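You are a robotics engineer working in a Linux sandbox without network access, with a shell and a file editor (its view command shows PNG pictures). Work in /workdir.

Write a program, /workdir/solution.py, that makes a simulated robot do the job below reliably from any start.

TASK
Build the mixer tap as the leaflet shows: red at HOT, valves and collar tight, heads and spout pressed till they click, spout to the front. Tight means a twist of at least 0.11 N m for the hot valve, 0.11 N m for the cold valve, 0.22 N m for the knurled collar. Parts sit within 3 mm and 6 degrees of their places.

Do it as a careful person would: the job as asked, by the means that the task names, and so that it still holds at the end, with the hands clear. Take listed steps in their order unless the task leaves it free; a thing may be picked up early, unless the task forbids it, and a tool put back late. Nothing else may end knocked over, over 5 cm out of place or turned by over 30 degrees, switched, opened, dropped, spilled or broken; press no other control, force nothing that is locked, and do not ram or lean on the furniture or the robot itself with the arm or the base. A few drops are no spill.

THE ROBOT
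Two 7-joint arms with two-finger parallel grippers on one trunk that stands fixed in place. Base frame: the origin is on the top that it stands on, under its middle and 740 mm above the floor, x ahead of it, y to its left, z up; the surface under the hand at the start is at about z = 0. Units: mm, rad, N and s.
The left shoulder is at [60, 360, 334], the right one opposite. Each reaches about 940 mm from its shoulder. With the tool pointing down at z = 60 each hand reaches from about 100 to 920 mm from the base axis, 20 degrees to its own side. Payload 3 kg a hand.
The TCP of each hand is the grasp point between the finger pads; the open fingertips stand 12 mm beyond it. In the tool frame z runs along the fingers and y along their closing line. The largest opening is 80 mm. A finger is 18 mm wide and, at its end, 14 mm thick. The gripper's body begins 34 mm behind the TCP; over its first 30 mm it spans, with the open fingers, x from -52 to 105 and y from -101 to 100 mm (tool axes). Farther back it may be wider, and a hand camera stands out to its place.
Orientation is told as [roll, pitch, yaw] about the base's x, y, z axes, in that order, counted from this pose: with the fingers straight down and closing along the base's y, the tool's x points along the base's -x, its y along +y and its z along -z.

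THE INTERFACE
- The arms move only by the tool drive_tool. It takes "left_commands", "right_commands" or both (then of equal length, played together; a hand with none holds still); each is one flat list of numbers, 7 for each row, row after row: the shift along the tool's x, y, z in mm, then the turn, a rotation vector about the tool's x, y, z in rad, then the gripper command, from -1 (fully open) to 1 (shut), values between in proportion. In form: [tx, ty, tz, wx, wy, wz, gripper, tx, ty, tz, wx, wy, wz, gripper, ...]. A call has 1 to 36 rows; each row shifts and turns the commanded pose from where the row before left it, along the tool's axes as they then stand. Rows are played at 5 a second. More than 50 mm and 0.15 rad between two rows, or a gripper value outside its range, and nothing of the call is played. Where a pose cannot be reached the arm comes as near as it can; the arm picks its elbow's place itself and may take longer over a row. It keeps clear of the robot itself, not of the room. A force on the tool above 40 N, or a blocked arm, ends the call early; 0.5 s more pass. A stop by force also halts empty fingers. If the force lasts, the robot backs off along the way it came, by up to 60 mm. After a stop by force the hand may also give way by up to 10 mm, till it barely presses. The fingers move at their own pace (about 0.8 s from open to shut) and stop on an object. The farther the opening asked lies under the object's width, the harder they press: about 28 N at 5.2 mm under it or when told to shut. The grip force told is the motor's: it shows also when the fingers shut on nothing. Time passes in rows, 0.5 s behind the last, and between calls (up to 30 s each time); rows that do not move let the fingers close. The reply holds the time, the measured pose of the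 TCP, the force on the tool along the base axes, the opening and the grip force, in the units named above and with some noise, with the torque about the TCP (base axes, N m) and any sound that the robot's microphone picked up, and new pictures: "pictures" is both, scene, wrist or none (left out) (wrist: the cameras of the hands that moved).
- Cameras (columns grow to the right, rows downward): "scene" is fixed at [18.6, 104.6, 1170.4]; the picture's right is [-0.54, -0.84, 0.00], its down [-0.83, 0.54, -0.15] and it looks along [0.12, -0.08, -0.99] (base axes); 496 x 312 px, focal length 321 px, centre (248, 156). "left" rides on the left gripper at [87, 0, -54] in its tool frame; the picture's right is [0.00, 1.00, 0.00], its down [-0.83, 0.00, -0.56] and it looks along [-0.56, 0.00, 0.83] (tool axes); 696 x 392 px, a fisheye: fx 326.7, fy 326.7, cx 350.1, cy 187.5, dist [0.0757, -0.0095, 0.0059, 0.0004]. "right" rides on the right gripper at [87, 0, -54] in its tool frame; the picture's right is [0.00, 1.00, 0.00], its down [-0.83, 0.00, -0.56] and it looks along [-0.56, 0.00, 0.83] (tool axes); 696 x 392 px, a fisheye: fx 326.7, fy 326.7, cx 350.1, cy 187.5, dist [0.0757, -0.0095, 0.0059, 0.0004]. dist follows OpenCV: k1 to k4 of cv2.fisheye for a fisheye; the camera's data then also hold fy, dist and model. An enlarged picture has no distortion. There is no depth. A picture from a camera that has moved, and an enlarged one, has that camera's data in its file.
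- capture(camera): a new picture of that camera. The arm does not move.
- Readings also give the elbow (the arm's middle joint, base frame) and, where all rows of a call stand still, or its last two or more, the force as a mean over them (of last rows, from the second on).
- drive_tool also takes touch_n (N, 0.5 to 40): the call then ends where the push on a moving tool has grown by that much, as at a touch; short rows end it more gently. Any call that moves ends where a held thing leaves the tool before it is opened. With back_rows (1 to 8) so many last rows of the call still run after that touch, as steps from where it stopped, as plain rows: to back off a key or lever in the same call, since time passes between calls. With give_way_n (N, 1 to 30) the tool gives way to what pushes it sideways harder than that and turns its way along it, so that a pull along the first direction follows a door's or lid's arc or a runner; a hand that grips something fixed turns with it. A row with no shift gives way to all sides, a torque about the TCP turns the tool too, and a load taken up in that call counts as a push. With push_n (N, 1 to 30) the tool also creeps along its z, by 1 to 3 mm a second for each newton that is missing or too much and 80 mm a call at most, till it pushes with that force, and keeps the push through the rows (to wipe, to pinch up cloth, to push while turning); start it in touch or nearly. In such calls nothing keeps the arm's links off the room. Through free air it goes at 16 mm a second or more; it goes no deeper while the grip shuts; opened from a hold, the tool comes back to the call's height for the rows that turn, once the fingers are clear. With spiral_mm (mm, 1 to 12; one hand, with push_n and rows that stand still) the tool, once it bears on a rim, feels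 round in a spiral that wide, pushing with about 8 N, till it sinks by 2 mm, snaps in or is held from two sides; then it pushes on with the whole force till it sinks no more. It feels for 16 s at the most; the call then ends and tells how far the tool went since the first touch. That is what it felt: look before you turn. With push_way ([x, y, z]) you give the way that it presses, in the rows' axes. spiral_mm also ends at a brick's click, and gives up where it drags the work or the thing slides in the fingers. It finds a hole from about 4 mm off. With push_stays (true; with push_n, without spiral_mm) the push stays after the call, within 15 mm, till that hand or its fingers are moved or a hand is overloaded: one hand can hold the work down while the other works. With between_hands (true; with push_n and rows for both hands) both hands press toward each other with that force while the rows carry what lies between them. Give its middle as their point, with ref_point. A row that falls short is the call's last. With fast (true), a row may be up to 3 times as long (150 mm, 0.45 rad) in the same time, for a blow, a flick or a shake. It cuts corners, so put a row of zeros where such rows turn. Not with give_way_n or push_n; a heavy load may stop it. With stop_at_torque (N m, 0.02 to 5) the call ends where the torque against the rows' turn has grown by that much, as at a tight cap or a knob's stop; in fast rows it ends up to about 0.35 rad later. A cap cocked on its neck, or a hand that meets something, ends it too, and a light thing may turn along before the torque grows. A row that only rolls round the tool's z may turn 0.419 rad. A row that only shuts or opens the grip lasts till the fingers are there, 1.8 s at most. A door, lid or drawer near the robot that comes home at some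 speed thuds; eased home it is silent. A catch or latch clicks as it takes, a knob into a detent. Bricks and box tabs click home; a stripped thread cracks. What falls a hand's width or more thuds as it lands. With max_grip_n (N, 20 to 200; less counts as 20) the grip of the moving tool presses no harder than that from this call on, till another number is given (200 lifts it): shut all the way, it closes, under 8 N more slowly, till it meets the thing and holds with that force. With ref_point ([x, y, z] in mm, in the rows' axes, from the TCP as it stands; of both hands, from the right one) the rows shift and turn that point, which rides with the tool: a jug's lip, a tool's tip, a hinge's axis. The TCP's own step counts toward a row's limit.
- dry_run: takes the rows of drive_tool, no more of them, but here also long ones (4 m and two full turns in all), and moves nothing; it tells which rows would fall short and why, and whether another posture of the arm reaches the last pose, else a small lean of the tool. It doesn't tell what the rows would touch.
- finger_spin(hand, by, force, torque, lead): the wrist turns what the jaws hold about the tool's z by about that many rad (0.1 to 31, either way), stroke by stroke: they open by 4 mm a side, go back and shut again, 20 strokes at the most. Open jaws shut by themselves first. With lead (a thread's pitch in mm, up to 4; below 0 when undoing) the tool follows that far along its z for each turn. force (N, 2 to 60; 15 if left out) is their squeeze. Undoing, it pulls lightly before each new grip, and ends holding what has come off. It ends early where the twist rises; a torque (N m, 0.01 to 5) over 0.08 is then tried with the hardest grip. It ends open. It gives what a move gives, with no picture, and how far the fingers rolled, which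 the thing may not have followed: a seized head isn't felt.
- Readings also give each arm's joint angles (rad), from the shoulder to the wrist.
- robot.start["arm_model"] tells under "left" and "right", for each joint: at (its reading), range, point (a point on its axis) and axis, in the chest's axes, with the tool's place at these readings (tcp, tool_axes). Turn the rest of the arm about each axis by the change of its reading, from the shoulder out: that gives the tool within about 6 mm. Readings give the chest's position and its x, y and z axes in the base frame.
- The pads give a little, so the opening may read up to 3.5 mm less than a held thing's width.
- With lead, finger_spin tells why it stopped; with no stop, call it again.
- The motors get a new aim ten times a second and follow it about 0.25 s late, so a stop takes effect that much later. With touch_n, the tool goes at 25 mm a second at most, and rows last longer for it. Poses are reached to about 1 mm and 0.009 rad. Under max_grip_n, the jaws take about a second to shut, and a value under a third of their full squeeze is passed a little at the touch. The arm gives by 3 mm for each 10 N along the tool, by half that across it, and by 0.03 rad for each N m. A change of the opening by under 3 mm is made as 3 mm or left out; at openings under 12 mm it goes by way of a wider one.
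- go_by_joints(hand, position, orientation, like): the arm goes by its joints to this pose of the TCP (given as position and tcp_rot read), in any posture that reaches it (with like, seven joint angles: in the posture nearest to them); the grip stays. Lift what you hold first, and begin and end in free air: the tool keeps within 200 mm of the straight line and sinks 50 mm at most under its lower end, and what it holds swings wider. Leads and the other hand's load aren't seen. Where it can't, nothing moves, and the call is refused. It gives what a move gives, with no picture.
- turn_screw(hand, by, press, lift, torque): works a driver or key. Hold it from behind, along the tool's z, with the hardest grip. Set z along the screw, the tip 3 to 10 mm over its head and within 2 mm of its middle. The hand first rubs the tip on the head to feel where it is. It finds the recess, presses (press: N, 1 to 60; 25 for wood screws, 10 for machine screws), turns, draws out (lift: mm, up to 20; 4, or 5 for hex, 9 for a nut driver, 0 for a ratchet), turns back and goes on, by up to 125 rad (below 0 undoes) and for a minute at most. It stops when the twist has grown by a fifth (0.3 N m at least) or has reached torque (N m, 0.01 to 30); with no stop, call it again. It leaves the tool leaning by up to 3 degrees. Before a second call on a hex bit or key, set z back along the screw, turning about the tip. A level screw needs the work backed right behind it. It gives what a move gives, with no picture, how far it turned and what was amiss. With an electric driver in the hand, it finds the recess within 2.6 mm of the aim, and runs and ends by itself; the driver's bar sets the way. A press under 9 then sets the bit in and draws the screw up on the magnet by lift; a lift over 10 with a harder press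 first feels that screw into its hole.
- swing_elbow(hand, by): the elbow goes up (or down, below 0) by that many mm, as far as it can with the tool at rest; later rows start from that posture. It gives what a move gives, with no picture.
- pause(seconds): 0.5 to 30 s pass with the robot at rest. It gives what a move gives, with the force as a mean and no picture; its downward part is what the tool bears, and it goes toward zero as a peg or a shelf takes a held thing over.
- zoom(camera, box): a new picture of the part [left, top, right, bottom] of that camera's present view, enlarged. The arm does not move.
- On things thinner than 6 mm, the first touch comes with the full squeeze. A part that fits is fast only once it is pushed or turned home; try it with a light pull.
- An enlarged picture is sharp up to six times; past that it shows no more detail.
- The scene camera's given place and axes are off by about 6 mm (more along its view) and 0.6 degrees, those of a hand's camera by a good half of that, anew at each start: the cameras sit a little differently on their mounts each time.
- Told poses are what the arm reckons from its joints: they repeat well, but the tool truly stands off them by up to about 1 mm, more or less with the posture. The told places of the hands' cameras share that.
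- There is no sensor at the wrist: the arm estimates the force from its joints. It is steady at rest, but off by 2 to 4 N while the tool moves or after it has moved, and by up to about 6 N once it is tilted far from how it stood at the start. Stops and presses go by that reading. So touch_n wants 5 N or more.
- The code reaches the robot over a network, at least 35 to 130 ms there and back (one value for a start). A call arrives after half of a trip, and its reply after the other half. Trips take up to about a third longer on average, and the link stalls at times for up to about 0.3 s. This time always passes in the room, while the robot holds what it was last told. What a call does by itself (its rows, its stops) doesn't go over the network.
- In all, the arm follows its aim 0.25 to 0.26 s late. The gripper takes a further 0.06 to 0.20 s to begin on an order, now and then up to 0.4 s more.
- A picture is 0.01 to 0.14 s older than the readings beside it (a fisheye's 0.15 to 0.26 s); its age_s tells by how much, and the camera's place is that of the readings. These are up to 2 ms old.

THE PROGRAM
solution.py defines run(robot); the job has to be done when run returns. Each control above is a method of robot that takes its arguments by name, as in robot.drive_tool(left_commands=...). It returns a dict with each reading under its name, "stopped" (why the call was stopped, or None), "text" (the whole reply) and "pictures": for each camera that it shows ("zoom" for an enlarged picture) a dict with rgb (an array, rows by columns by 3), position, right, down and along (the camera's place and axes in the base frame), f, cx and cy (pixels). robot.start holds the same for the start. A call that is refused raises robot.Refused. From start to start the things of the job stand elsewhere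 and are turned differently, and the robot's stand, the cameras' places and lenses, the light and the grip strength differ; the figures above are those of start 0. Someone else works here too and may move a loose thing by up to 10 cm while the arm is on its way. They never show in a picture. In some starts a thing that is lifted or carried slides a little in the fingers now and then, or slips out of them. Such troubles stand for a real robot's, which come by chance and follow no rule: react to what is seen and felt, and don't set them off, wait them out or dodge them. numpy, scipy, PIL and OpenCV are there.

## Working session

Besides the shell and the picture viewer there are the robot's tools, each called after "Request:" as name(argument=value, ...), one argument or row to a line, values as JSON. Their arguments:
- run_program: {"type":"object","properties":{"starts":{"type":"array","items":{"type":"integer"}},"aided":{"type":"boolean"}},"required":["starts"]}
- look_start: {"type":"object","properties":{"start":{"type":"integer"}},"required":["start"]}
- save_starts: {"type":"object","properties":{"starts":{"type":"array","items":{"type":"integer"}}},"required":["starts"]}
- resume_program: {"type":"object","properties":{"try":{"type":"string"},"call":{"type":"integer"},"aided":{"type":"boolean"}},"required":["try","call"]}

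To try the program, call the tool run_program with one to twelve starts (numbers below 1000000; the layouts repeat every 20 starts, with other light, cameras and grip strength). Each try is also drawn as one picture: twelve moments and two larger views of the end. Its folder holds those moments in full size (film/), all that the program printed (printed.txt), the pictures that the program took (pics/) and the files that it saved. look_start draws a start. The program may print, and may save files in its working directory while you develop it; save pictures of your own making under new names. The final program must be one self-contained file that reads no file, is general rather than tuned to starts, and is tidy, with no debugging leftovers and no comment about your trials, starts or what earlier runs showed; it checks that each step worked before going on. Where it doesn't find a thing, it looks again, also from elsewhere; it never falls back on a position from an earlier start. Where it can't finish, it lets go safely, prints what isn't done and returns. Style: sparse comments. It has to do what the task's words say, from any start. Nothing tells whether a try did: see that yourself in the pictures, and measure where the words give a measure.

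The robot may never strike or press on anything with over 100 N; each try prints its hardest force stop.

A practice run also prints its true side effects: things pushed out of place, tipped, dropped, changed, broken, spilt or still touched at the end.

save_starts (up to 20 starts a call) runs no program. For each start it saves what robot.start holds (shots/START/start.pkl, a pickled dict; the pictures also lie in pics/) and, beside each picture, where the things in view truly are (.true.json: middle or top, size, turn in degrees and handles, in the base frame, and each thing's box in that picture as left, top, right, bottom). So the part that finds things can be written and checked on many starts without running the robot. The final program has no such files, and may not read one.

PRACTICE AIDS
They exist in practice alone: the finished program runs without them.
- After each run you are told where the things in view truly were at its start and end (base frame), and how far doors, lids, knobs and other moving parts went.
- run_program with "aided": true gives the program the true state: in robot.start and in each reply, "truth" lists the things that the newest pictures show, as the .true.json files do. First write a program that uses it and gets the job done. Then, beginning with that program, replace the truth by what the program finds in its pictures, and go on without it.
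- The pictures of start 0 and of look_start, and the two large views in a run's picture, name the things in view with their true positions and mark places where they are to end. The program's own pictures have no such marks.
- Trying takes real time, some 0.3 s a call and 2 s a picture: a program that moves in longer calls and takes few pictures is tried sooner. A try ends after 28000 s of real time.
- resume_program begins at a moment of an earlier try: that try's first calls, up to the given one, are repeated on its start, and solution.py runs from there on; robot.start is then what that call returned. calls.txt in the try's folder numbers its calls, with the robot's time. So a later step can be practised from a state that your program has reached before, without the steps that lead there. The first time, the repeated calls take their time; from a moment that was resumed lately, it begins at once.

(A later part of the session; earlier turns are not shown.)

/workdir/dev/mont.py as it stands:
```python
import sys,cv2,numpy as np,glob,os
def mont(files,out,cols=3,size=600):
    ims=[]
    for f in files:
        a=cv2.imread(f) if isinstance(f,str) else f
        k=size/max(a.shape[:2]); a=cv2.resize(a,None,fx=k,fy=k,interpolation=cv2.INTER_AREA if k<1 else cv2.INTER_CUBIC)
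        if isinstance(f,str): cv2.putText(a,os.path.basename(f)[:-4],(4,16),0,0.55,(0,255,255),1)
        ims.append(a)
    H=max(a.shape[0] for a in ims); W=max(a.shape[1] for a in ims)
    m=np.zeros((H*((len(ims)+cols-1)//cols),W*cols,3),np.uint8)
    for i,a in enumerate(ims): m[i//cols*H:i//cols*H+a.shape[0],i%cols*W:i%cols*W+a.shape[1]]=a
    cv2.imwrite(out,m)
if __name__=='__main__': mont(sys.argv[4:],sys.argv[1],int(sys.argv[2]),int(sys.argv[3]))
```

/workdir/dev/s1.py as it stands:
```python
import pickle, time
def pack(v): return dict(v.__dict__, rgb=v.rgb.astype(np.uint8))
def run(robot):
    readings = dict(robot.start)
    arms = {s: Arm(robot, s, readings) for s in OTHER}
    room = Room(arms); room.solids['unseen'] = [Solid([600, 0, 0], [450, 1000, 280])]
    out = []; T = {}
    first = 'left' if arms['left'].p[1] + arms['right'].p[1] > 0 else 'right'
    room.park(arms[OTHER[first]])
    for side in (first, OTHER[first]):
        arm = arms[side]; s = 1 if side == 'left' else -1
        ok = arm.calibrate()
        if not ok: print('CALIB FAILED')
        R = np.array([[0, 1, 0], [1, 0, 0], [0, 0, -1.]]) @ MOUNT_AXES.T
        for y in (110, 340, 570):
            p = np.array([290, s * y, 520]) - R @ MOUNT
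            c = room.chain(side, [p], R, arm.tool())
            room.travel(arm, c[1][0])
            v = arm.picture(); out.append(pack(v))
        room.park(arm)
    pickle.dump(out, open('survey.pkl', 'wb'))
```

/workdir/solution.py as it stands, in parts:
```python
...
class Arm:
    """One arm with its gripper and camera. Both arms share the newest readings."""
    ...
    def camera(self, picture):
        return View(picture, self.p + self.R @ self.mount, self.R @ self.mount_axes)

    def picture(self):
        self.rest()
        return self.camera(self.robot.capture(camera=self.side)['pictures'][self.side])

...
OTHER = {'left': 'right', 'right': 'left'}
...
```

```bash
cd /workdir; cat > dev/wrap.py <<'EOF'


import pickle as _pk, sys as _sys, time as _time, os as _os
np.set_printoptions(precision=2, suppress=True, linewidth=170)
_log = open('log.txt', 'w'); _views = []
def note(*a):
    print('   #', *[round(x, 2) if isinstance(x, float) else x for x in a], file=_log, flush=True)
_print = print
def print(*a, **k):
    _print(*a, **k)
    if 'file' not in k: _print('   >>', *a, file=_log, flush=True)
class _Spy:
    def __init__(s, robot): s.robot = robot; s.start = robot.start; s.Refused = robot.Refused; s.n = 0; s.truth = None
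    def __getattr__(s, name):
        def call(**kw):
            side = kw.get('hand') or kw.get('camera') or ('left' if 'left_commands' in kw else 'right' if 'right_commands' in kw else None)
            f = _sys._getframe(1); who = []
            while f and f.f_code.co_name != 'run':
                if f.f_code.co_name not in ('call', 'drive', 'enlarged'): who.append(f.f_code.co_name)
                f = f.f_back
            args = {k: (len(v) // 7 if k.endswith('commands') else np.round(v, 2).tolist()) for k, v in kw.items() if k not in ('hand', 'camera', 'position', 'orientation', 'box', 'like', 'pictures')}
            head = f"{s.n + 1} {'<'.join(who[:3])} {name[:5]} {(side or ' ')[0]} {args if name in ('finger_spin',) or len(args) > 1 else ''}"
            try: r = getattr(s.robot, name)(**kw)
            except s.robot.Refused as e:
                s.n += 1; _print(head, 'REFUSED', e, np.round(kw.get('like', 0), 2), file=_log, flush=True); raise
            s.n += 1
            if r.get('truth') and r['pictures']: s.truth = r['truth']
            extra = [x[:230] for x in r['text'].split('\n') if not x.startswith(('left_', 'right_', 'chest', 'time_s', 'left joints', 'right joints', 'head pan', 'stops so far', 'taken')) and 'times; it has' not in x]
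            if name == 'pause' and not extra: return r
            if side and side + '_position' in r:
                g = lambda k: r[side + '_' + k]
                _print(head, r['time_s'], g('position'), g('tcp_rot'), 'F', g('contact_force'), 'Tz', g('torque')[2], 'w', g('grip_width'), 'q', np.round(g('joint angles'), 2), *extra, file=_log, flush=True)
            else: _print(head, *extra, file=_log, flush=True)
            return r
        return call
_run = run
def run(robot):
    spy = _Spy(robot); camera = Arm.camera; _os.makedirs('views', exist_ok=True)
    def saving(self, picture):
        v = camera(self, picture)
        if picture is not self.lens:
            _views.append(dict(v.__dict__, rgb=cv2.imencode('.jpg', picture['rgb'][..., ::-1], [1, 96, cv2.IMWRITE_JPEG_SAMPLING_FACTOR, cv2.IMWRITE_JPEG_SAMPLING_FACTOR_444])[1], call=spy.n, side=self.side, tool_p=self.p, tool_R=self.R, opening=self.opening, truth=spy.truth,
                               who=[_sys._getframe(i).f_code.co_name for i in (2, 3)], qs={k: self.readings[k + '_joint angles'] for k in OTHER}))
        return v
    Arm.camera = saving
    try: _run(spy)
    finally:
        _pk.dump(_views, open('views.pkl', 'wb')); note('cpu', _time.process_time())
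EOF
cat src/[a-e]_*.py dev/s1.py dev/wrap.py > solution.py; df -h /workdir | tail -1; du -sh runs
```

```text
/dev/vda        252G  1.8G   80G   3% /
324M	runs
```

Request:
run_program(
  starts=[0],
  aided=true,
)

```text
start 0: the program crashed; ended at 3 s after 2 calls; force stops 0; side effects: none; picture: runs/011_start0/film.png
truly, at the start (base frame, mm): valve shroud middle [186.0, 77.0, 22.0], turned -69.0 degrees; spout bush middle [124.0, 192.0, 13.0], turned 69.0 degrees; hot valve middle [384.0, 489.0, 11.0], turned -19.0 degrees; hot tap head middle [366.0, -278.0, 16.0], turned 123.0 degrees; cold valve middle [315.0, 363.0, 33.0], turned -90.0 degrees; cold tap head middle [250.0, -230.0, 16.0], turned 176.0 degrees; knurled collar middle [193.0, 6.0, 10.0], turned -77.0 degrees; swan neck spout middle [317.0, -150.0, 115.0], turned -90.0 degrees; leaflet middle [578.0, 74.0, 133.0], turned -93.0 degrees; thread tape reel middle [740.0, -410.0, 8.0], turned -90.0 degrees
truly, at the end (base frame, mm): valve shroud middle [186.0, 77.0, 22.0], turned -69.0 degrees; spout bush middle [124.0, 192.0, 13.0], turned 69.0 degrees; hot valve middle [384.0, 489.0, 11.0], turned -19.0 degrees; hot tap head middle [366.0, -278.0, 16.0], turned 123.0 degrees; cold valve middle [315.0, 363.0, 33.0], turned -90.0 degrees; cold tap head middle [250.0, -230.0, 16.0], turned 176.0 degrees; knurled collar middle [193.0, 6.0, 10.0], turned -77.0 degrees; swan neck spout middle [317.0, -150.0, 115.0], turned -90.0 degrees; leaflet middle [578.0, 74.0, 133.0], turned -93.0 degrees; thread tape reel middle [740.0, -410.0, 8.0], turned -90.0 degrees
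Traceback (most recent call last):
  File "solution.py", line 630, in run
    try: _run(spy)
         ~~~~^^^^^
  File "solution.py", line 572, in run
    room.park(arms[OTHER[first]])
    ~~~~~~~~~^^^^^^^^^^^^^^^^^^^^
  File "solution.py", line 563, in park
    self.travel(arm, q)
    ~~~~~~~~~~~^^^^^^^^
  File "solution.py", line 553, in travel
    arm.jump(step)
    ~~~~~~~~^^^^^^
  File "solution.py", line 393, in jump
    raise Setback(f'the {self.side} arm was stopped on its way')
<run_path>.Setback: the left arm was stopped on its way
```

```bash
cd /workdir; cat runs/011_start0/log.txt
```

```text
1 jump<travel<park go_by l  1.3 [632.3, 239.2, 453.1] [0.012, -0.012, -0.143] F [0.1, 0.5, -0.6] Tz -0.02 w 80.0 q [ 0.15  0.06  0.07  1.68 -0.02  1.39  0.08] the left wrist leant on something, up to 32 N stopped (left hand): the arm was blocked (hand on something outside); the commanded pose is now the measured one
2 rest<jump<travel pause    the left wrist leant on something, up to 11 N
   # cpu 0.46
```

```bash
cd /workdir && wc -l src/* dev/* && cat src/a_head.py src/b_kin.py
```

```text
   45 src/a_head.py
  118 src/b_kin.py
  149 src/c_view.py
  116 src/d_arm.py
  135 src/e_plan.py
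    4 dev/ba.pkl
   44 dev/ba.py
   91 dev/base.py
   12 dev/e1.py
    7 dev/e2.py
   25 dev/e3.py
   23 dev/e4.py
   19 dev/e5.py
   44 dev/exp_lib.py
   58 dev/fing.py
   15 dev/guard.py
   47 dev/kin.py
   19 dev/lib.py
   18 dev/meas.py
    1 dev/mk.sh
   13 dev/mont.py
   21 dev/s1.py
    2 dev/segs.npy
    7 dev/t_mount.py
   48 dev/wrap.py
 1081 total
"""Builds the mixer tap: valves, shrouds, heads, bush, collar, spout."""
import cv2
import numpy as np
from scipy.ndimage import map_coordinates
from scipy.optimize import least_squares
from scipy.spatial.transform import Rotation

UP = np.array([0., 0., 1.])
TOOL_DOWN = np.diag([-1., 1., -1.])


def unit(v):
    return v / (np.linalg.norm(v, axis=-1, keepdims=True) + 1e-12)


def wrap(angle, middle=0., period=2 * np.pi):
    return (angle - middle + period / 2) % period - period / 2 + middle


def heading(angle):
    angle = np.asarray(angle, float)
    return np.stack([np.cos(angle), np.sin(angle), 0 * angle], -1)


def turn(axis, angle):
    angle = np.asarray(angle, float)
    i, j = (axis + 1) % 3, (axis + 2) % 3
    R = np.zeros(angle.shape + (3, 3))
    R[..., axis, axis] = 1
    R[..., i, i] = R[..., j, j] = np.cos(angle)
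    R[..., j, i] = np.sin(angle)
    R[..., i, j] = -np.sin(angle)
    return R


def rotation(vector):
    return Rotation.from_rotvec(vector).as_matrix()


def at_height(p, z):
    return np.array([p[0], p[1], z], float)


def flat_distance(a, b):
    return float(np.hypot(a[0] - b[0], a[1] - b[1]))


# ---------------------------------------------------------------- the arms' geometry

SHOULDER = {'left': np.array([60., 360., 334.]), 'right': np.array([60., -360., 334.])}
JOINT_SIGN = {'left': np.array([-1., 1, -1, 1, -1, 1, -1]), 'right': np.ones(7)}
JOINT_RANGE = np.array([[-2.862, 2.862], [-1.728, 1.728], [-2.862, 2.862], [0.6, 3.037],
                        [-2.862, 2.862], [-0.576, 3.124], [-3.648, 2.077]])
UPPER_ARM, FOREARM, WRIST_TO_TCP = np.array([82.5, 0, 316]), np.array([-82.5, 0, 384]), np.array([-88., 0, 207])
# Balls (x, y, z, radius) that cover each link, in its own axes.
FOOT_BALLS = np.array([[0, 0, -290, 75], [-80, 0, -290, 85], [0, 0, -220, 62], [0, 0, -165, 58]], float)
LINK_BALLS = [np.array(balls, float) for balls in (
    [[0, -78, 0, 57], [0, -30, 0, 60], [0, -40, -60, 58], [0, 0, -115, 60]],
    [[0, 78, 0, 57], [0, 30, 0, 60], [0, 40, 60, 58], [0, 0, 115, 60], [0, 0, 170, 58]],
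    [[0, 0, 220, 58], [35, 20, 270, 58], [82, 60, 316, 54], [82, 20, 316, 56]],
    [[0, -20, 0, 56], [0, -60, 0, 54], [-45, -20, 45, 58], [-82, 0, 95, 58]],
    [[0, 0, -225, 57], [0, 35, -175, 48], [0, 70, -125, 36], [0, 85, -70, 38], [0, 82, 0, 52], [0, 35, 0, 50]],
    [[0, -5, 0, 52], [-88, 0, -38, 48], [-88, 0, 15, 47]])]
HAND_BALLS = np.array(
    [[0, y, -54, 21] for y in range(-82, 83, 20)] + [[0, y, -86, 26] for y in (-78, -52, 52, 78)]
    + [[0, y, -86, 33] for y in (-20, 20)] + [[x, y, -42, 9] for x in (-11, 11) for y in (-93, 93)]
    + [[0, 0, -137, 47], [0, 68, -125, 27], [0, -68, -125, 27], [0, 92, -112, 16], [0, -92, -112, 16],
       [-36, 0, -68, 22], [-43, -8, -51, 13], [-43, 8, -51, 13], [58, 0, -82, 14], [93, 0, -64, 21]], float)
FINGER_BALLS = np.array([[x, 7, z, 7] for x in (-3.5, 3.5) for z in (5.5, -2)] + [[0, 15, -13, 11], [0, 20, -27, 12]])


def forward(side, q):
    """Origins and axes of the links, the TCP and the tool's axes, for any stack of postures."""
    q = np.asarray(q, float) * JOINT_SIGN[side]
    axes = [turn(2, q[..., 0])]
    for joint in range(1, 7):
        axes.append(axes[-1] @ turn(2 - joint % 2, q[..., joint]))
    elbow = SHOULDER[side] + axes[2] @ UPPER_ARM
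    wrist = elbow + axes[3] @ FOREARM
    origins = [SHOULDER[side] + 0 * elbow] * 3 + [elbow, wrist, wrist]
    return origins, axes[:6], wrist + axes[5] @ WRIST_TO_TCP, axes[6]


def postures(side, p, R):
    """The postures within the joints' ranges that reach a pose, up to four for each angle of the last joint."""
    q7 = np.linspace(*JOINT_RANGE[6], 80) * JOINT_SIGN[side][6]
    R6 = R @ turn(2, -q7)
    back = SHOULDER[side] - (p - R6 @ WRIST_TO_TCP)
    a, b = np.linalg.norm(UPPER_ARM), np.linalg.norm(FOREARM)
    found = []
    with np.errstate(invalid='ignore'):
        q4 = np.arccos(UPPER_ARM @ FOREARM / (a * b)) + np.arccos(((back ** 2).sum(1) - a * a - b * b) / (2 * a * b))
        u = -(turn(1, -q4) @ UPPER_ARM + FOREARM)
        v = np.einsum('nji,nj->ni', R6, back)
        lean = np.arcsin(-v[:, 1] / u[:, 0])
        for q5 in (lean, wrap(np.pi - lean)):
            q6 = wrap(np.arctan2(u[:, 0] * np.cos(q5), u[:, 2]) - np.arctan2(v[:, 0], v[:, 2]), 1.3)
            R3 = R6 @ turn(1, -q6) @ turn(2, -q5) @ turn(1, -q4)
            for s in (1, -1):
                found.append(np.stack([np.arctan2(s * R3[:, 1, 2], s * R3[:, 0, 2]), s * np.arccos(R3[:, 2, 2]),
                                       np.arctan2(s * R3[:, 2, 1], -s * R3[:, 2, 0]), q4, q5, q6, q7], 1))
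        q = np.vstack(found) * JOINT_SIGN[side]
        return q[joint_margin(q) > 0]


def joint_margin(q):
    return np.minimum(q - JOINT_RANGE[:, 0], JOINT_RANGE[:, 1] - q).min(-1)


def placed(balls, origin, axes):
    centres = origin[..., None, :] + balls[:, :3] @ np.swapaxes(axes, -1, -2)
    return np.concatenate([centres, np.broadcast_to(balls[:, 3:], centres.shape[:-1] + (1,))], -1)


def hand_balls(opening):
    finger = FINGER_BALLS + [0, opening / 2, 0, 0]
    return np.vstack([HAND_BALLS, finger, finger * [1, -1, 1, 1]])


def arm_balls(side, q, tool):
    """Balls of the foot, of each link and of the tool."""
    origins, axes, p, R = forward(side, q)
    mirror = [1, JOINT_SIGN[side][0], 1, 1]
    links = [placed(balls * mirror, *frame) for balls, *frame in zip(LINK_BALLS, origins, axes)]
    return [placed(FOOT_BALLS, origins[0], np.eye(3)), *links, placed(tool, p, R)]


def ball_gap(a, b):
    square = ((a[..., :3] ** 2).sum(-1)[..., :, None] + (b[..., :3] ** 2).sum(-1)[..., None, :]
              - 2 * a[..., :3] @ np.swapaxes(b[..., :3], -1, -2))
    return (np.sqrt(abs(square)) - a[..., :, None, 3] - b[..., None, :, 3]).min((-1, -2))


class Solid:
    """A box with rounded edges, or with barrel=True an upright cylinder."""

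    def __init__(self, centre, half, axes=np.eye(3), radius=0., barrel=False):
        self.centre, self.half = np.asarray(centre, float), np.asarray(half, float)
        self.axes, self.radius, self.barrel = axes, radius, barrel
        self.extent = abs(axes) @ (self.half[[0, 0, 1]] if barrel else self.half) + radius

    def distance(self, points):
        p = abs((points - self.centre) @ self.axes)
        if self.barrel:
            p = np.stack([np.hypot(p[..., 0], p[..., 1]), p[..., 2]], -1)
        d = p - self.half
        return np.sqrt((np.maximum(d, 0) ** 2).sum(-1)) + np.minimum(d.max(-1), 0) - self.radius


def rod(a, b, radius):
    z = unit(np.subtract(b, a))
    x = unit(np.cross(z, [0.3, 0.5, 0.1]))
    return Solid(np.add(a, b) / 2, [0, 0, np.linalg.norm(np.subtract(b, a)) / 2], np.stack([x, np.cross(z, x), z], 1), radius)


def solid_gap(balls, solids):
    gap = np.full(balls.shape[:-2], 1e3)
    for solid in solids:
        gap = np.minimum(gap, (solid.distance(balls[..., :3]) - balls[..., 3]).min(-1))
    return gap


MAST = [rod([-4, 0, 108], [-175, 0, 840], 22), Solid([-20, 0, 101], [92, 24, 11]), Solid([0, 0, 45], [42, 45], barrel=True)]
```

```bash
cd /workdir && cat src/c_view.py src/d_arm.py
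```

```text
# ---------------------------------------------------------------- pictures

MOUNT = np.array([86.6, 0., -53.4])
MOUNT_AXES = turn(1, -0.5972) @ turn(2, np.pi / 2)
# Edges of the finger on the tool's +y side, y counted from its pad; the first six outline the dark pad.
FINGER_EDGES = np.array([
    [8.86, 9.45, 7.50, 9.04, 9.40, -5.60], [8.67, 8.00, -6.06, -8.69, 7.98, -6.07],
    [-8.23, 7.97, -5.93, -8.09, 0.09, -5.79], [-8.63, 0.01, -5.80, -8.52, -0.10, 0.64],
    [-9.09, -0.10, 5.49, -7.39, 0.01, 11.01], [7.76, -0.43, 10.35, 8.50, 9.00, 9.96],
    [9.17, 15.63, -6.27, 10.55, 25.21, -22.74], [-9.82, 15.13, -18.56, -8.78, 8.06, -6.28],
    [8.79, 12.27, -23.22, 0.77, 12.08, -23.34], [9.09, 14.13, 8.97, 9.01, 14.29, -5.95]]).reshape(-1, 2, 3)


class View:
    """A picture and the camera that took it."""

    def __init__(self, picture, position, axes):
        self.rgb = np.asarray(picture['rgb'], np.float32)
        self.position, self.axes = position, axes
        self.f, self.dist = picture['f'], picture.get('dist')
        self.centre = np.array([picture['cx'], picture['cy']]) - 0.5
        self.size = np.array(self.rgb.shape[1::-1])

    def bend(self, angle):
        return 1 + sum(k * angle ** (2 * i + 2) for i, k in enumerate(self.dist))

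    def project(self, points):
        p = (np.asarray(points, float) - self.position) @ self.axes
        if self.dist is None:
            return self.centre + self.f * p[..., :2] / np.maximum(p[..., 2:], 1e-3)
        r = np.linalg.norm(p[..., :2], axis=-1, keepdims=True) + 1e-9
        angle = np.arctan2(r, p[..., 2:])
        return self.centre + self.f * angle * self.bend(angle) * p[..., :2] / r

    def ray(self, pixels):
        xy = (np.asarray(pixels, float) - self.centre) / self.f
        r = np.linalg.norm(xy, axis=-1, keepdims=True) + 1e-9
        angle = np.arctan(r)
        if self.dist is not None:
            for _ in range(12):
                angle = r / self.bend(angle)
        return np.concatenate([np.sin(angle) * xy / r, np.cos(angle)], -1) @ self.axes.T

    def on_level(self, pixels, z):
        d = self.ray(pixels)
        return self.position + d * (z - self.position[2]) / np.minimum(d[..., 2:], -1e-3)

    def shows(self, pixels, border=2):
        return ((pixels >= border) & (pixels <= self.size - 1 - border)).all(-1)

    def scale(self, point):
        d = point - self.position
        return self.f / (np.linalg.norm(d) if self.dist is not None else max(d @ self.axes[:, 2], 1.))

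    def edge(self, points, tangents):
        """Pixels of edge points, and unit normals toward the right of the tangents."""
        uv = self.project(points)
        d = unit(self.project(points + 0.01 * tangents) - uv)
        return uv, np.stack([-d[:, 1], d[:, 0]], 1)

    def brightness(self):
        return np.log(self.rgb.mean(2) + 12)


def sample(image, uv):
    return map_coordinates(image, [uv[..., 1], uv[..., 0]], order=1, mode='nearest')


def blur(image, sigma):
    return cv2.GaussianBlur(image, (0, 0), sigma)


def best_shift(image, uv, normals, reach, step, cap):
    """The shift in the picture at which the image rises most across an outline."""
    soft = blur(image, step)
    k = np.arange(-reach, reach + step, step)
    shifts = np.stack(np.meshgrid(k, k), -1).reshape(-1, 1, 2)
    rise = sample(soft, uv + shifts + 1.8 * step * normals) - sample(soft, uv + shifts - 1.8 * step * normals)
    return shifts[np.clip(rise, -cap, cap).sum(1).argmax(), 0]


def snap(image, uv, normals, reach, either_way=False, least=0.012):
    """For each point, the steepest rise of the image along its normal."""
    k = np.arange(-reach - 1, reach + 1.1, 0.5)
    slope = 2 * np.gradient(sample(image, uv[:, None] + normals[:, None] * k[:, None]), axis=1)
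    slope = np.where(np.reshape(either_way, (-1, 1)), abs(slope), slope)
    i = slope.argmax(1)
    found = uv + normals * k[i, None]
    inside = ((found > 2) & (found < np.array(image.shape[::-1]) - 3)).all(1)
    return found, inside & (slope.max(1) > least) & (i > 1) & (i < len(k) - 2)


def fit_outline(images, outline, guess, spread, reaches, either_way=False, tolerance=2.):
    """Fits outline(x) -> [(pixels, normals) per image] to the images' edges; gives x and the share that fits."""
    images = [blur(image, 1.3) for image in images]
    x = guess = np.array(guess, float)
    for reach in reaches:
        marks = [(n, *snap(image, uv, n, reach, either_way)) for image, (uv, n) in zip(images, outline(x))]
        seen = np.concatenate([m[2] for m in marks])

        def misses(x):
            return np.concatenate([((uv - m[1]) * m[0]).sum(1) for (uv, _), m in zip(outline(x), marks)])[seen]

        x = least_squares(lambda x: np.r_[misses(x), (x - guess) / spread], x, x_scale=spread,
                          loss='cauchy', f_scale=max(1.2, reach / 4), max_nfev=20).x
    return x, float((abs(misses(x)) < tolerance).sum() / len(seen))


def fit_mount(pictures, opening):
    """The hand camera's true place and axes in the tool frame, from enlarged pictures of both fingers."""
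    along = FINGER_EDGES[:, 1] - FINGER_EDGES[:, 0]
    points = (FINGER_EDGES[:, :1] + along[:, None] * np.linspace(0.1, 0.9, 10)[:, None]).reshape(-1, 3)
    points[:, 1] += opening / 2
    tangents = np.repeat(along, 10, 0)
    pad = np.arange(len(points)) < 60
    views = [View(picture, MOUNT, MOUNT_AXES) for picture in pictures]
    images = [view.brightness() for view in views]

    def outline(x):
        for view in views:
            view.position, view.axes = MOUNT + x[:3], rotation(x[3:]) @ MOUNT_AXES
        return [view.edge(points * [1, s, 1], -s * tangents * [1, s, 1]) for view, s in zip(views, (-1, 1))]

    rough = np.vstack([uv[pad] + best_shift(image, uv[pad], n[pad], 160, 4., 0.7)
                       for image, (uv, n) in zip(images, outline(np.zeros(6)))])
    shift = least_squares(lambda x: (np.vstack([uv[pad] for uv, _ in outline(np.r_[x, 0, 0, 0])]) - rough).ravel(),
                          np.zeros(3)).x
    x, share = fit_outline(images, outline, np.r_[shift, 0, 0, 0], [2, 2, 2, .005, .005, .005], (16, 10, 6, 4), ~pad)
    return MOUNT + x[:3], rotation(x[3:]) @ MOUNT_AXES, share


def circle(centre, radius, count=48):
    """Points and tangents of a level circle; seen from above, its outside lies to the right."""
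    a = np.arange(count) * 2 * np.pi / count
    return centre + radius * heading(a), heading(a + np.pi / 2)


def fit_circle(view, image, centre, radius, search, free=False):
    """A level circle near centre, where the image is lower inside than outside."""
    px = view.scale(centre)
    uv, normals = view.edge(*circle(centre, radius))
    shift = best_shift(image, uv, normals, search * px, max(1., 0.45 * px), 0.5)
    centre = view.on_level(view.project(centre) + shift, centre[2])
    x, share = fit_outline([image], lambda x: [view.edge(*circle(at_height(x, centre[2]), x[2]))],
                           [centre[0], centre[1], radius], [3, 3, 1 if free else 0.05],
                           (max(4., 1.1 * px), max(3., 0.6 * px), max(2.5, 0.35 * px)), tolerance=max(1.2, 0.2 * px))
    return at_height(x, centre[2]), x[2], share


# ---------------------------------------------------------------- moving

class Setback(Exception):
    """A step did not work; it may be tried again."""


class Dropped(Setback):
    """The held part has left the fingers."""


class Arm:
    """One arm with its gripper and camera. Both arms share the newest readings."""

    def __init__(self, robot, side, readings):
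        self.robot, self.side, self.readings = robot, side, readings
        self.lens = robot.start['pictures'][side]
        self.mount, self.mount_axes = MOUNT, MOUNT_AXES
        self.asked_opening = self.opening
        self.load = None

    def read(self, name):
        return np.array(self.readings[f'{self.side}_{name}'], float)

    p = property(lambda self: self.read('position'))
    R = property(lambda self: Rotation.from_euler('xyz', self.read('tcp_rot')).as_matrix() @ TOOL_DOWN)
    q = property(lambda self: self.read('joint angles'))
    opening = property(lambda self: float(self.read('grip_width')))

    def tool(self):
        balls = hand_balls(max(self.opening, self.asked_opening))
        return balls if self.load is None else np.vstack([balls, self.load.balls()])

    def call(self, control, **arguments):
        reply = getattr(self.robot, control)(**arguments)
        self.readings.update(reply)
        if self.load is not None and self.opening < self.load.least_width:
            raise Dropped('the part slipped out of the fingers')
        return reply

    def drive(self, rows, **options):
        grip = float(np.clip(1 - self.asked_opening / 40, -1, 1))
        commands = [float(v) for row in rows for v in (*row, grip)]
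        return self.call('drive_tool', **{self.side + '_commands': commands}, **options)

    def rows_to(self, p, R, step):
        twist = Rotation.from_matrix(self.R.T @ R).as_rotvec()
        shift = p - self.p
        n = int(np.clip(np.ceil(max(np.linalg.norm(shift) / step, np.linalg.norm(twist) / 0.12)), 1, 34))
        return [[*(shift / n @ self.R @ rotation(twist * i / n)), *(twist / n)] for i in range(n)]

    def line(self, p, R, step=20., rest=0, **options):
        return self.drive(self.rows_to(p, R, step) + [[0] * 6] * rest, **options)

    def reach(self, p, R, step=20., **options):
        """A straight move that has to arrive."""
        reply = self.line(p, R, step, **options)
        if reply['stopped']:
            self.rest(1.)
        if reply['stopped'] or np.linalg.norm(self.p - p) > 5:
            raise Setback(f'the {self.side} hand was held up')

    def settle(self, p, R):
        for _ in range(3):
            if np.linalg.norm(self.p - p) < 0.35 and Rotation.from_matrix(self.R.T @ R).magnitude() < 0.005:
                break
            self.line(p, R)

    def in_reach(self, points, R):
        steps = np.diff([self.p, *points], axis=0) @ R
        commands = [float(v) for step in steps for v in (*step, 0, 0, 0, np.clip(1 - self.asked_opening / 40, -1, 1))]
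        return 'fall short' not in self.robot.dry_run(**{self.side + '_commands': commands})['text']

    def jump(self, q):
        _, _, p, R = forward(self.side, q)
        reply = self.call('go_by_joints', hand=self.side, position=p.tolist(), like=q.tolist(),
                          orientation=Rotation.from_matrix(R @ TOOL_DOWN).as_euler('xyz').tolist())
        if reply['stopped']:
            self.rest(1.)
            raise Setback(f'the {self.side} arm was stopped on its way')

    def rest(self, seconds=0.5):
        return self.call('pause', seconds=seconds)

    def set_opening(self, width):
        self.asked_opening = width
        return self.drive([[0] * 6] * 2)

    def camera(self, picture):
        return View(picture, self.p + self.R @ self.mount, self.R @ self.mount_axes)

    def picture(self):
        self.rest()
        return self.camera(self.robot.capture(camera=self.side)['pictures'][self.side])

    def enlarged(self, box):
        return self.robot.zoom(camera=self.side, box=[int(v) for v in box])['pictures']['zoom']

    def close_up(self, point, half):
        """An enlarged picture of at least `half` mm around a point."""
        self.rest()
        whole = self.camera(self.lens)
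        px = int(np.clip(half * whole.scale(point), 58, whole.size[1] // 2))
        middle = np.clip(whole.project(point), px, whole.size - px).astype(int)
        return self.camera(self.enlarged([*(middle - px), *(middle + px)]))

    def calibrate(self):
        self.set_opening(80)
        lens = View(self.lens, MOUNT, MOUNT_AXES)
        columns = lens.project([[5, -50, -4], [5, 50, -4]])[:, 0].astype(int)
        pictures = [self.enlarged([u - 66, lens.size[1] - 132, u + 66, lens.size[1]]) for u in columns]
        mount, axes, share = fit_mount(pictures, self.opening)
        if share > 0.7:
            self.mount, self.mount_axes = mount, axes
        return share > 0.7
```

```bash
cd /workdir && cat src/e_plan.py dev/wrap.py dev/s1.py dev/lib.py; ls; ls runs 2>/dev/null
```

```text
# ---------------------------------------------------------------- planning

OTHER = {'left': 'right', 'right': 'left'}
PARKED = [np.array([swing, -0.45, 0, 1.45, 0, 2.0, -0.8]) for swing in (0., -0.8, -1.55)]


class Room:
    """What stands on the bench, and collision-free ways around it."""

    def __init__(self, arms):
        self.arms = arms
        self.solids = {}
        self.random = np.random.default_rng(0)

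    def thing_gap(self, balls, skip=()):
        flat = balls.reshape(-1, 4)
        low, high = (flat[:, :3] - flat[:, 3:]).min(0) - 45, (flat[:, :3] + flat[:, 3:]).max(0) + 45
        near = [s for name, solids in self.solids.items() if name not in skip for s in solids
                if (s.centre + s.extent > low).all() and (s.centre - s.extent < high).all()]
        return solid_gap(balls, near)

    def gaps(self, side, q, tool, skip=(), others=None):
        """Free room of postures: toward the things, and toward the robot for each posture of the other arm."""
        balls = arm_balls(side, q, tool)
        outer, moving = np.concatenate(balls[4:7], -2), np.concatenate(balls[1:], -2)
        things = np.minimum(self.thing_gap(balls[7], skip), self.thing_gap(outer) - 15)
        things = np.minimum(things, (outer[..., 2] - outer[..., 3]).min(-1) - 15)
        own = np.minimum.reduce([solid_gap(moving, MAST),
                                 ball_gap(np.concatenate(balls[5:], -2), np.concatenate(balls[:2], -2)),
                                 ball_gap(np.concatenate(balls[6:], -2), balls[2]),
                                 ball_gap(balls[7], balls[5][..., :5, :]) + 8]) - 6
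        other = self.arms[OTHER[side]]
        between = [ball_gap(moving, np.vstack(arm_balls(other.side, o, other.tool()))) - 27
                   for o in ([other.q] if others is None else others)]
        return things, np.minimum(own, between)

    def chain(self, side, points, R, tool, skip=(), roll_room=0.):
        """The best run of neighbouring postures through points: (merit, postures, parking of the other arm)."""
        sets = [postures(side, p, R) for p in points]
        if not all(len(s) for s in sets):
            return None
        run = [sets[0]]
        for s in sets[1:]:
            run.append(s[((run[-1][:, None] - s) ** 2).sum(-1).argmin(1)])
        run = np.stack(run, 1)
        lengths = np.linalg.norm(np.diff(points, axis=0), axis=1)
        swerve = (abs(np.diff(run, axis=1)).max(-1) / (0.15 + lengths / 110)).max(-1, initial=0)
        margin = joint_margin(run).min(1)
        roll = np.minimum(run[..., 6] - JOINT_RANGE[6, 0], JOINT_RANGE[6, 1] - run[..., 6]).min(1)
        elbow = forward(side, run[:, 0])[0][3][:, 2]
        merit = (1.5 * np.sqrt(np.minimum(margin / 0.3, 1)) - 1.5 - np.maximum(swerve - 0.4, 0)
                 - np.maximum(480 - elbow, 0) / 400 - 0.12 * abs(run[:, 0, [2, 4]]).sum(1) - 0.05 * abs(run[:, 0, 6] + 0.8))
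        order = [i for i in np.argsort(-merit) if swerve[i] < 1 and margin[i] > 0.03 and roll[i] > roll_room][:24]
        if not order:
            return None
        things, robot = self.gaps(side, run[order], tool, skip, PARKED)
        robot = np.minimum(robot.min(-1), 30)
        things, free = things.min(-1), robot.max(0)
        merit = np.where((things > 1) & (free > 2), merit[order] + (free - 30) / 25, -np.inf)
        i = merit.argmax()
        if merit[i] == -np.inf:
            return None
        now = self.arms[OTHER[side]].q
        parking = np.argmax(robot[:, i] - [abs(q[0] - now[0]) for q in PARKED])
        return merit[i], run[order[i]], PARKED[parking]

    def way(self, arm, goal, margin):
        """Postures that lead to the goal by straight joint moves, keeping clear of everything."""
        tool, start = arm.tool(), arm.q

        def free(q):
            things, robot = self.gaps(arm.side, q, tool)
            hand = placed(tool, *forward(arm.side, q)[2:])
            return np.stack([np.minimum(things, (hand[..., 2] - hand[..., 3]).min(-1)), 2 * robot[0]], -1)

        ends = np.array([start, goal])
        at_ends = free(ends) - 2

        def clear(a, b):
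            q = np.linspace(a, b, int(np.linalg.norm((b - a) * [1, 1, 1, 1, .5, .5, .3]) / 0.035) + 2)
            for part in (q[3::6], q):
                if len(part):
                    away = abs(part[:, None] - ends).max(-1)[..., None]
                    if (free(part) < np.minimum(margin, (at_ends + 50 * away).min(1))).any():
                        return False
            return True

        if clear(start, goal):
            return [goal]
        trees = [[[start]], [[goal]]]
        for attempt in range(500):
            tree, opposite = trees[attempt % 2], trees[1 - attempt % 2]
            aim = self.raised(arm.side, tree[-1][-1]) if attempt < 6 else self.random_posture(ends)
            branch = min(tree, key=lambda b: np.linalg.norm(b[-1] - aim))
            aim = branch[-1] + (aim - branch[-1]) * min(1, self.random.uniform(0.4, 2.) / (np.linalg.norm(aim - branch[-1]) + 1e-9))
            if not clear(branch[-1], aim):
                continue
            tree.append(branch + [aim])
            for rest in sorted(opposite, key=lambda b: np.linalg.norm(b[-1] - aim))[:2] + opposite[-1:]:
                if clear(aim, rest[-1]):
                    path = tree[-1] + rest[::-1]
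                    path, short = path[::-1] if attempt % 2 else path, []
                    while len(path) > 1:
                        path = path[next(i for i in range(len(path) - 1, 0, -1) if i == 1 or clear(path[0], path[i])):]
                        short.append(path[0])
                    return short
        return None

    @staticmethod
    def raised(side, q):
        slope = (forward(side, q + 1e-3 * np.eye(7))[2] - forward(side, q)[2]).T / 1e-3
        return np.clip(q + np.linalg.pinv(slope) @ (80 * UP), JOINT_RANGE[:, 0] + 0.06, JOINT_RANGE[:, 1] - 0.06)

    def random_posture(self, ends):
        around = self.random.dirichlet([1, 1, 0.7]) @ np.vstack([ends, PARKED[0]])
        return np.clip(around + self.random.normal(0, 0.45, 7), JOINT_RANGE[:, 0] + 0.1, JOINT_RANGE[:, 1] - 0.1)

    def travel(self, arm, goal):
        for margin, hop in ((35, 1.1), (25, 0.7), (45, 0.5), (12, 0.5)):
            try:
                for q in self.way(arm, goal, margin) or []:
                    for step in np.linspace(arm.q, q, int(np.ceil((abs(q - arm.q) * [1, 1, 1, 1, 1, 1, .5]).max() / hop)) + 1)[1:]:
                        arm.jump(step)
            except arm.robot.Refused:
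                continue
            _, _, p, R = forward(arm.side, goal)
            if np.linalg.norm(arm.p - p) < 8 and np.linalg.norm(arm.R - R) < 0.1:
                return
        raise Setback(f'no free way for the {arm.side} arm')

    def park(self, arm, q=PARKED[0]):
        if abs(arm.q - q).max() > 0.25:
            self.travel(arm, q)


import pickle as _pk, sys as _sys, time as _time, os as _os
np.set_printoptions(precision=2, suppress=True, linewidth=170)
_log = open('log.txt', 'w'); _views = []
def note(*a):
    print('   #', *[round(x, 2) if isinstance(x, float) else x for x in a], file=_log, flush=True)
_print = print
def print(*a, **k):
    _print(*a, **k)
    if 'file' not in k: _print('   >>', *a, file=_log, flush=True)
class _Spy:
    def __init__(s, robot): s.robot = robot; s.start = robot.start; s.Refused = robot.Refused; s.n = 0; s.truth = None
    def __getattr__(s, name):
        def call(**kw):
            side = kw.get('hand') or kw.get('camera') or ('left' if 'left_commands' in kw else 'right' if 'right_commands' in kw else None)
            f = _sys._getframe(1); who = []
            while f and f.f_code.co_name != 'run':
                if f.f_code.co_name not in ('call', 'drive', 'enlarged'): who.append(f.f_code.co_name)
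                f = f.f_back
            args = {k: (len(v) // 7 if k.endswith('commands') else np.round(v, 2).tolist()) for k, v in kw.items() if k not in ('hand', 'camera', 'position', 'orientation', 'box', 'like', 'pictures')}
            head = f"{s.n + 1} {'<'.join(who[:3])} {name[:5]} {(side or ' ')[0]} {args if name in ('finger_spin',) or len(args) > 1 else ''}"
            try: r = getattr(s.robot, name)(**kw)
            except s.robot.Refused as e:
                s.n += 1; _print(head, 'REFUSED', e, np.round(kw.get('like', 0), 2), file=_log, flush=True); raise
            s.n += 1
            if r.get('truth') and r['pictures']: s.truth = r['truth']
            extra = [x[:230] for x in r['text'].split('\n') if not x.startswith(('left_', 'right_', 'chest', 'time_s', 'left joints', 'right joints', 'head pan', 'stops so far', 'taken')) and 'times; it has' not in x]
            if name == 'pause' and not extra: return r
            if side and side + '_position' in r:
                g = lambda k: r[side + '_' + k]
                _print(head, r['time_s'], g('position'), g('tcp_rot'), 'F', g('contact_force'), 'Tz', g('torque')[2], 'w', g('grip_width'), 'q', np.round(g('joint angles'), 2), *extra, file=_log, flush=True)
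            else: _print(head, *extra, file=_log, flush=True)
            return r
        return call
_run = run
def run(robot):
    spy = _Spy(robot); camera = Arm.camera; _os.makedirs('views', exist_ok=True)
    def saving(self, picture):
        v = camera(self, picture)
        if picture is not self.lens:
            _views.append(dict(v.__dict__, rgb=cv2.imencode('.jpg', picture['rgb'][..., ::-1], [1, 96, cv2.IMWRITE_JPEG_SAMPLING_FACTOR, cv2.IMWRITE_JPEG_SAMPLING_FACTOR_444])[1], call=spy.n, side=self.side, tool_p=self.p, tool_R=self.R, opening=self.opening, truth=spy.truth,
                               who=[_sys._getframe(i).f_code.co_name for i in (2, 3)], qs={k: self.readings[k + '_joint angles'] for k in OTHER}))
        return v
    Arm.camera = saving
    try: _run(spy)
    finally:
        _pk.dump(_views, open('views.pkl', 'wb')); note('cpu', _time.process_time())
import pickle, time
def pack(v): return dict(v.__dict__, rgb=v.rgb.astype(np.uint8))
def run(robot):
    readings = dict(robot.start)
    arms = {s: Arm(robot, s, readings) for s in OTHER}
    room = Room(arms); room.solids['unseen'] = [Solid([600, 0, 0], [450, 1000, 280])]
    out = []; T = {}
    first = 'left' if arms['left'].p[1] + arms['right'].p[1] > 0 else 'right'
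    room.park(arms[OTHER[first]])
    for side in (first, OTHER[first]):
        arm = arms[side]; s = 1 if side == 'left' else -1
        ok = arm.calibrate()
        if not ok: print('CALIB FAILED')
        R = np.array([[0, 1, 0], [1, 0, 0], [0, 0, -1.]]) @ MOUNT_AXES.T
        for y in (110, 340, 570):
            p = np.array([290, s * y, 520]) - R @ MOUNT
            c = room.chain(side, [p], R, arm.tool())
            room.travel(arm, c[1][0])
            v = arm.picture(); out.append(pack(v))
        room.park(arm)
    pickle.dump(out, open('survey.pkl', 'wb'))
import pickle,glob,json,os,sys
from mont import mont
for f in sorted(glob.glob('/workdir/src/[a-z]_*.py')): exec(compile(open(f).read(),f,'exec'))
np.set_printoptions(precision=2,suppress=True,linewidth=170)
def asview(d):
    v=View.__new__(View); v.__dict__.update(d); v.rgb=v.rgb.astype(np.float32); return v
def ortho(v,P0,ex,ey,hx,hy,res,grid=5,gamma=1):
    xs=np.arange(-hx,hx,res); ys=np.arange(hy,-hy,-res)
    P=np.array(P0)+xs[None,:,None]*np.array(ex)+ys[:,None,None]*np.array(ey)
    uv=v.project(P).astype(np.float32)
    im=(255*(cv2.remap(v.rgb,uv[...,0],uv[...,1],cv2.INTER_LINEAR)[...,::-1]/255)**gamma).astype(np.uint8)
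    if grid:
        o=im.copy()
        for g in range(-int(hx//grid)*grid,int(hx),grid):
            u=int((g+hx)/res); cv2.line(o,(u,0),(u,im.shape[0]),(255,0,0),1); cv2.putText(im,str(g),(u+2,12),0,0.35,(0,0,255),1)
        for g in range(-int(hy//grid)*grid,int(hy),grid):
            w=int((hy-g)/res); cv2.line(o,(0,w),(im.shape[1],w),(255,0,0),1); cv2.putText(im,str(g),(2,w-2),0,0.35,(0,0,255),1)
        im=cv2.addWeighted(im,0.75,o,0.25,0)
    return im
dev
pics
runs
shots
solution.py
src
start0
tmp
002_start12
003_start18
004_start1
004_start18
004_start8
004_start9
005_start17
006_start17
007_start17
008_start17
009_start18
009_start2
010_start0
011_start0
```

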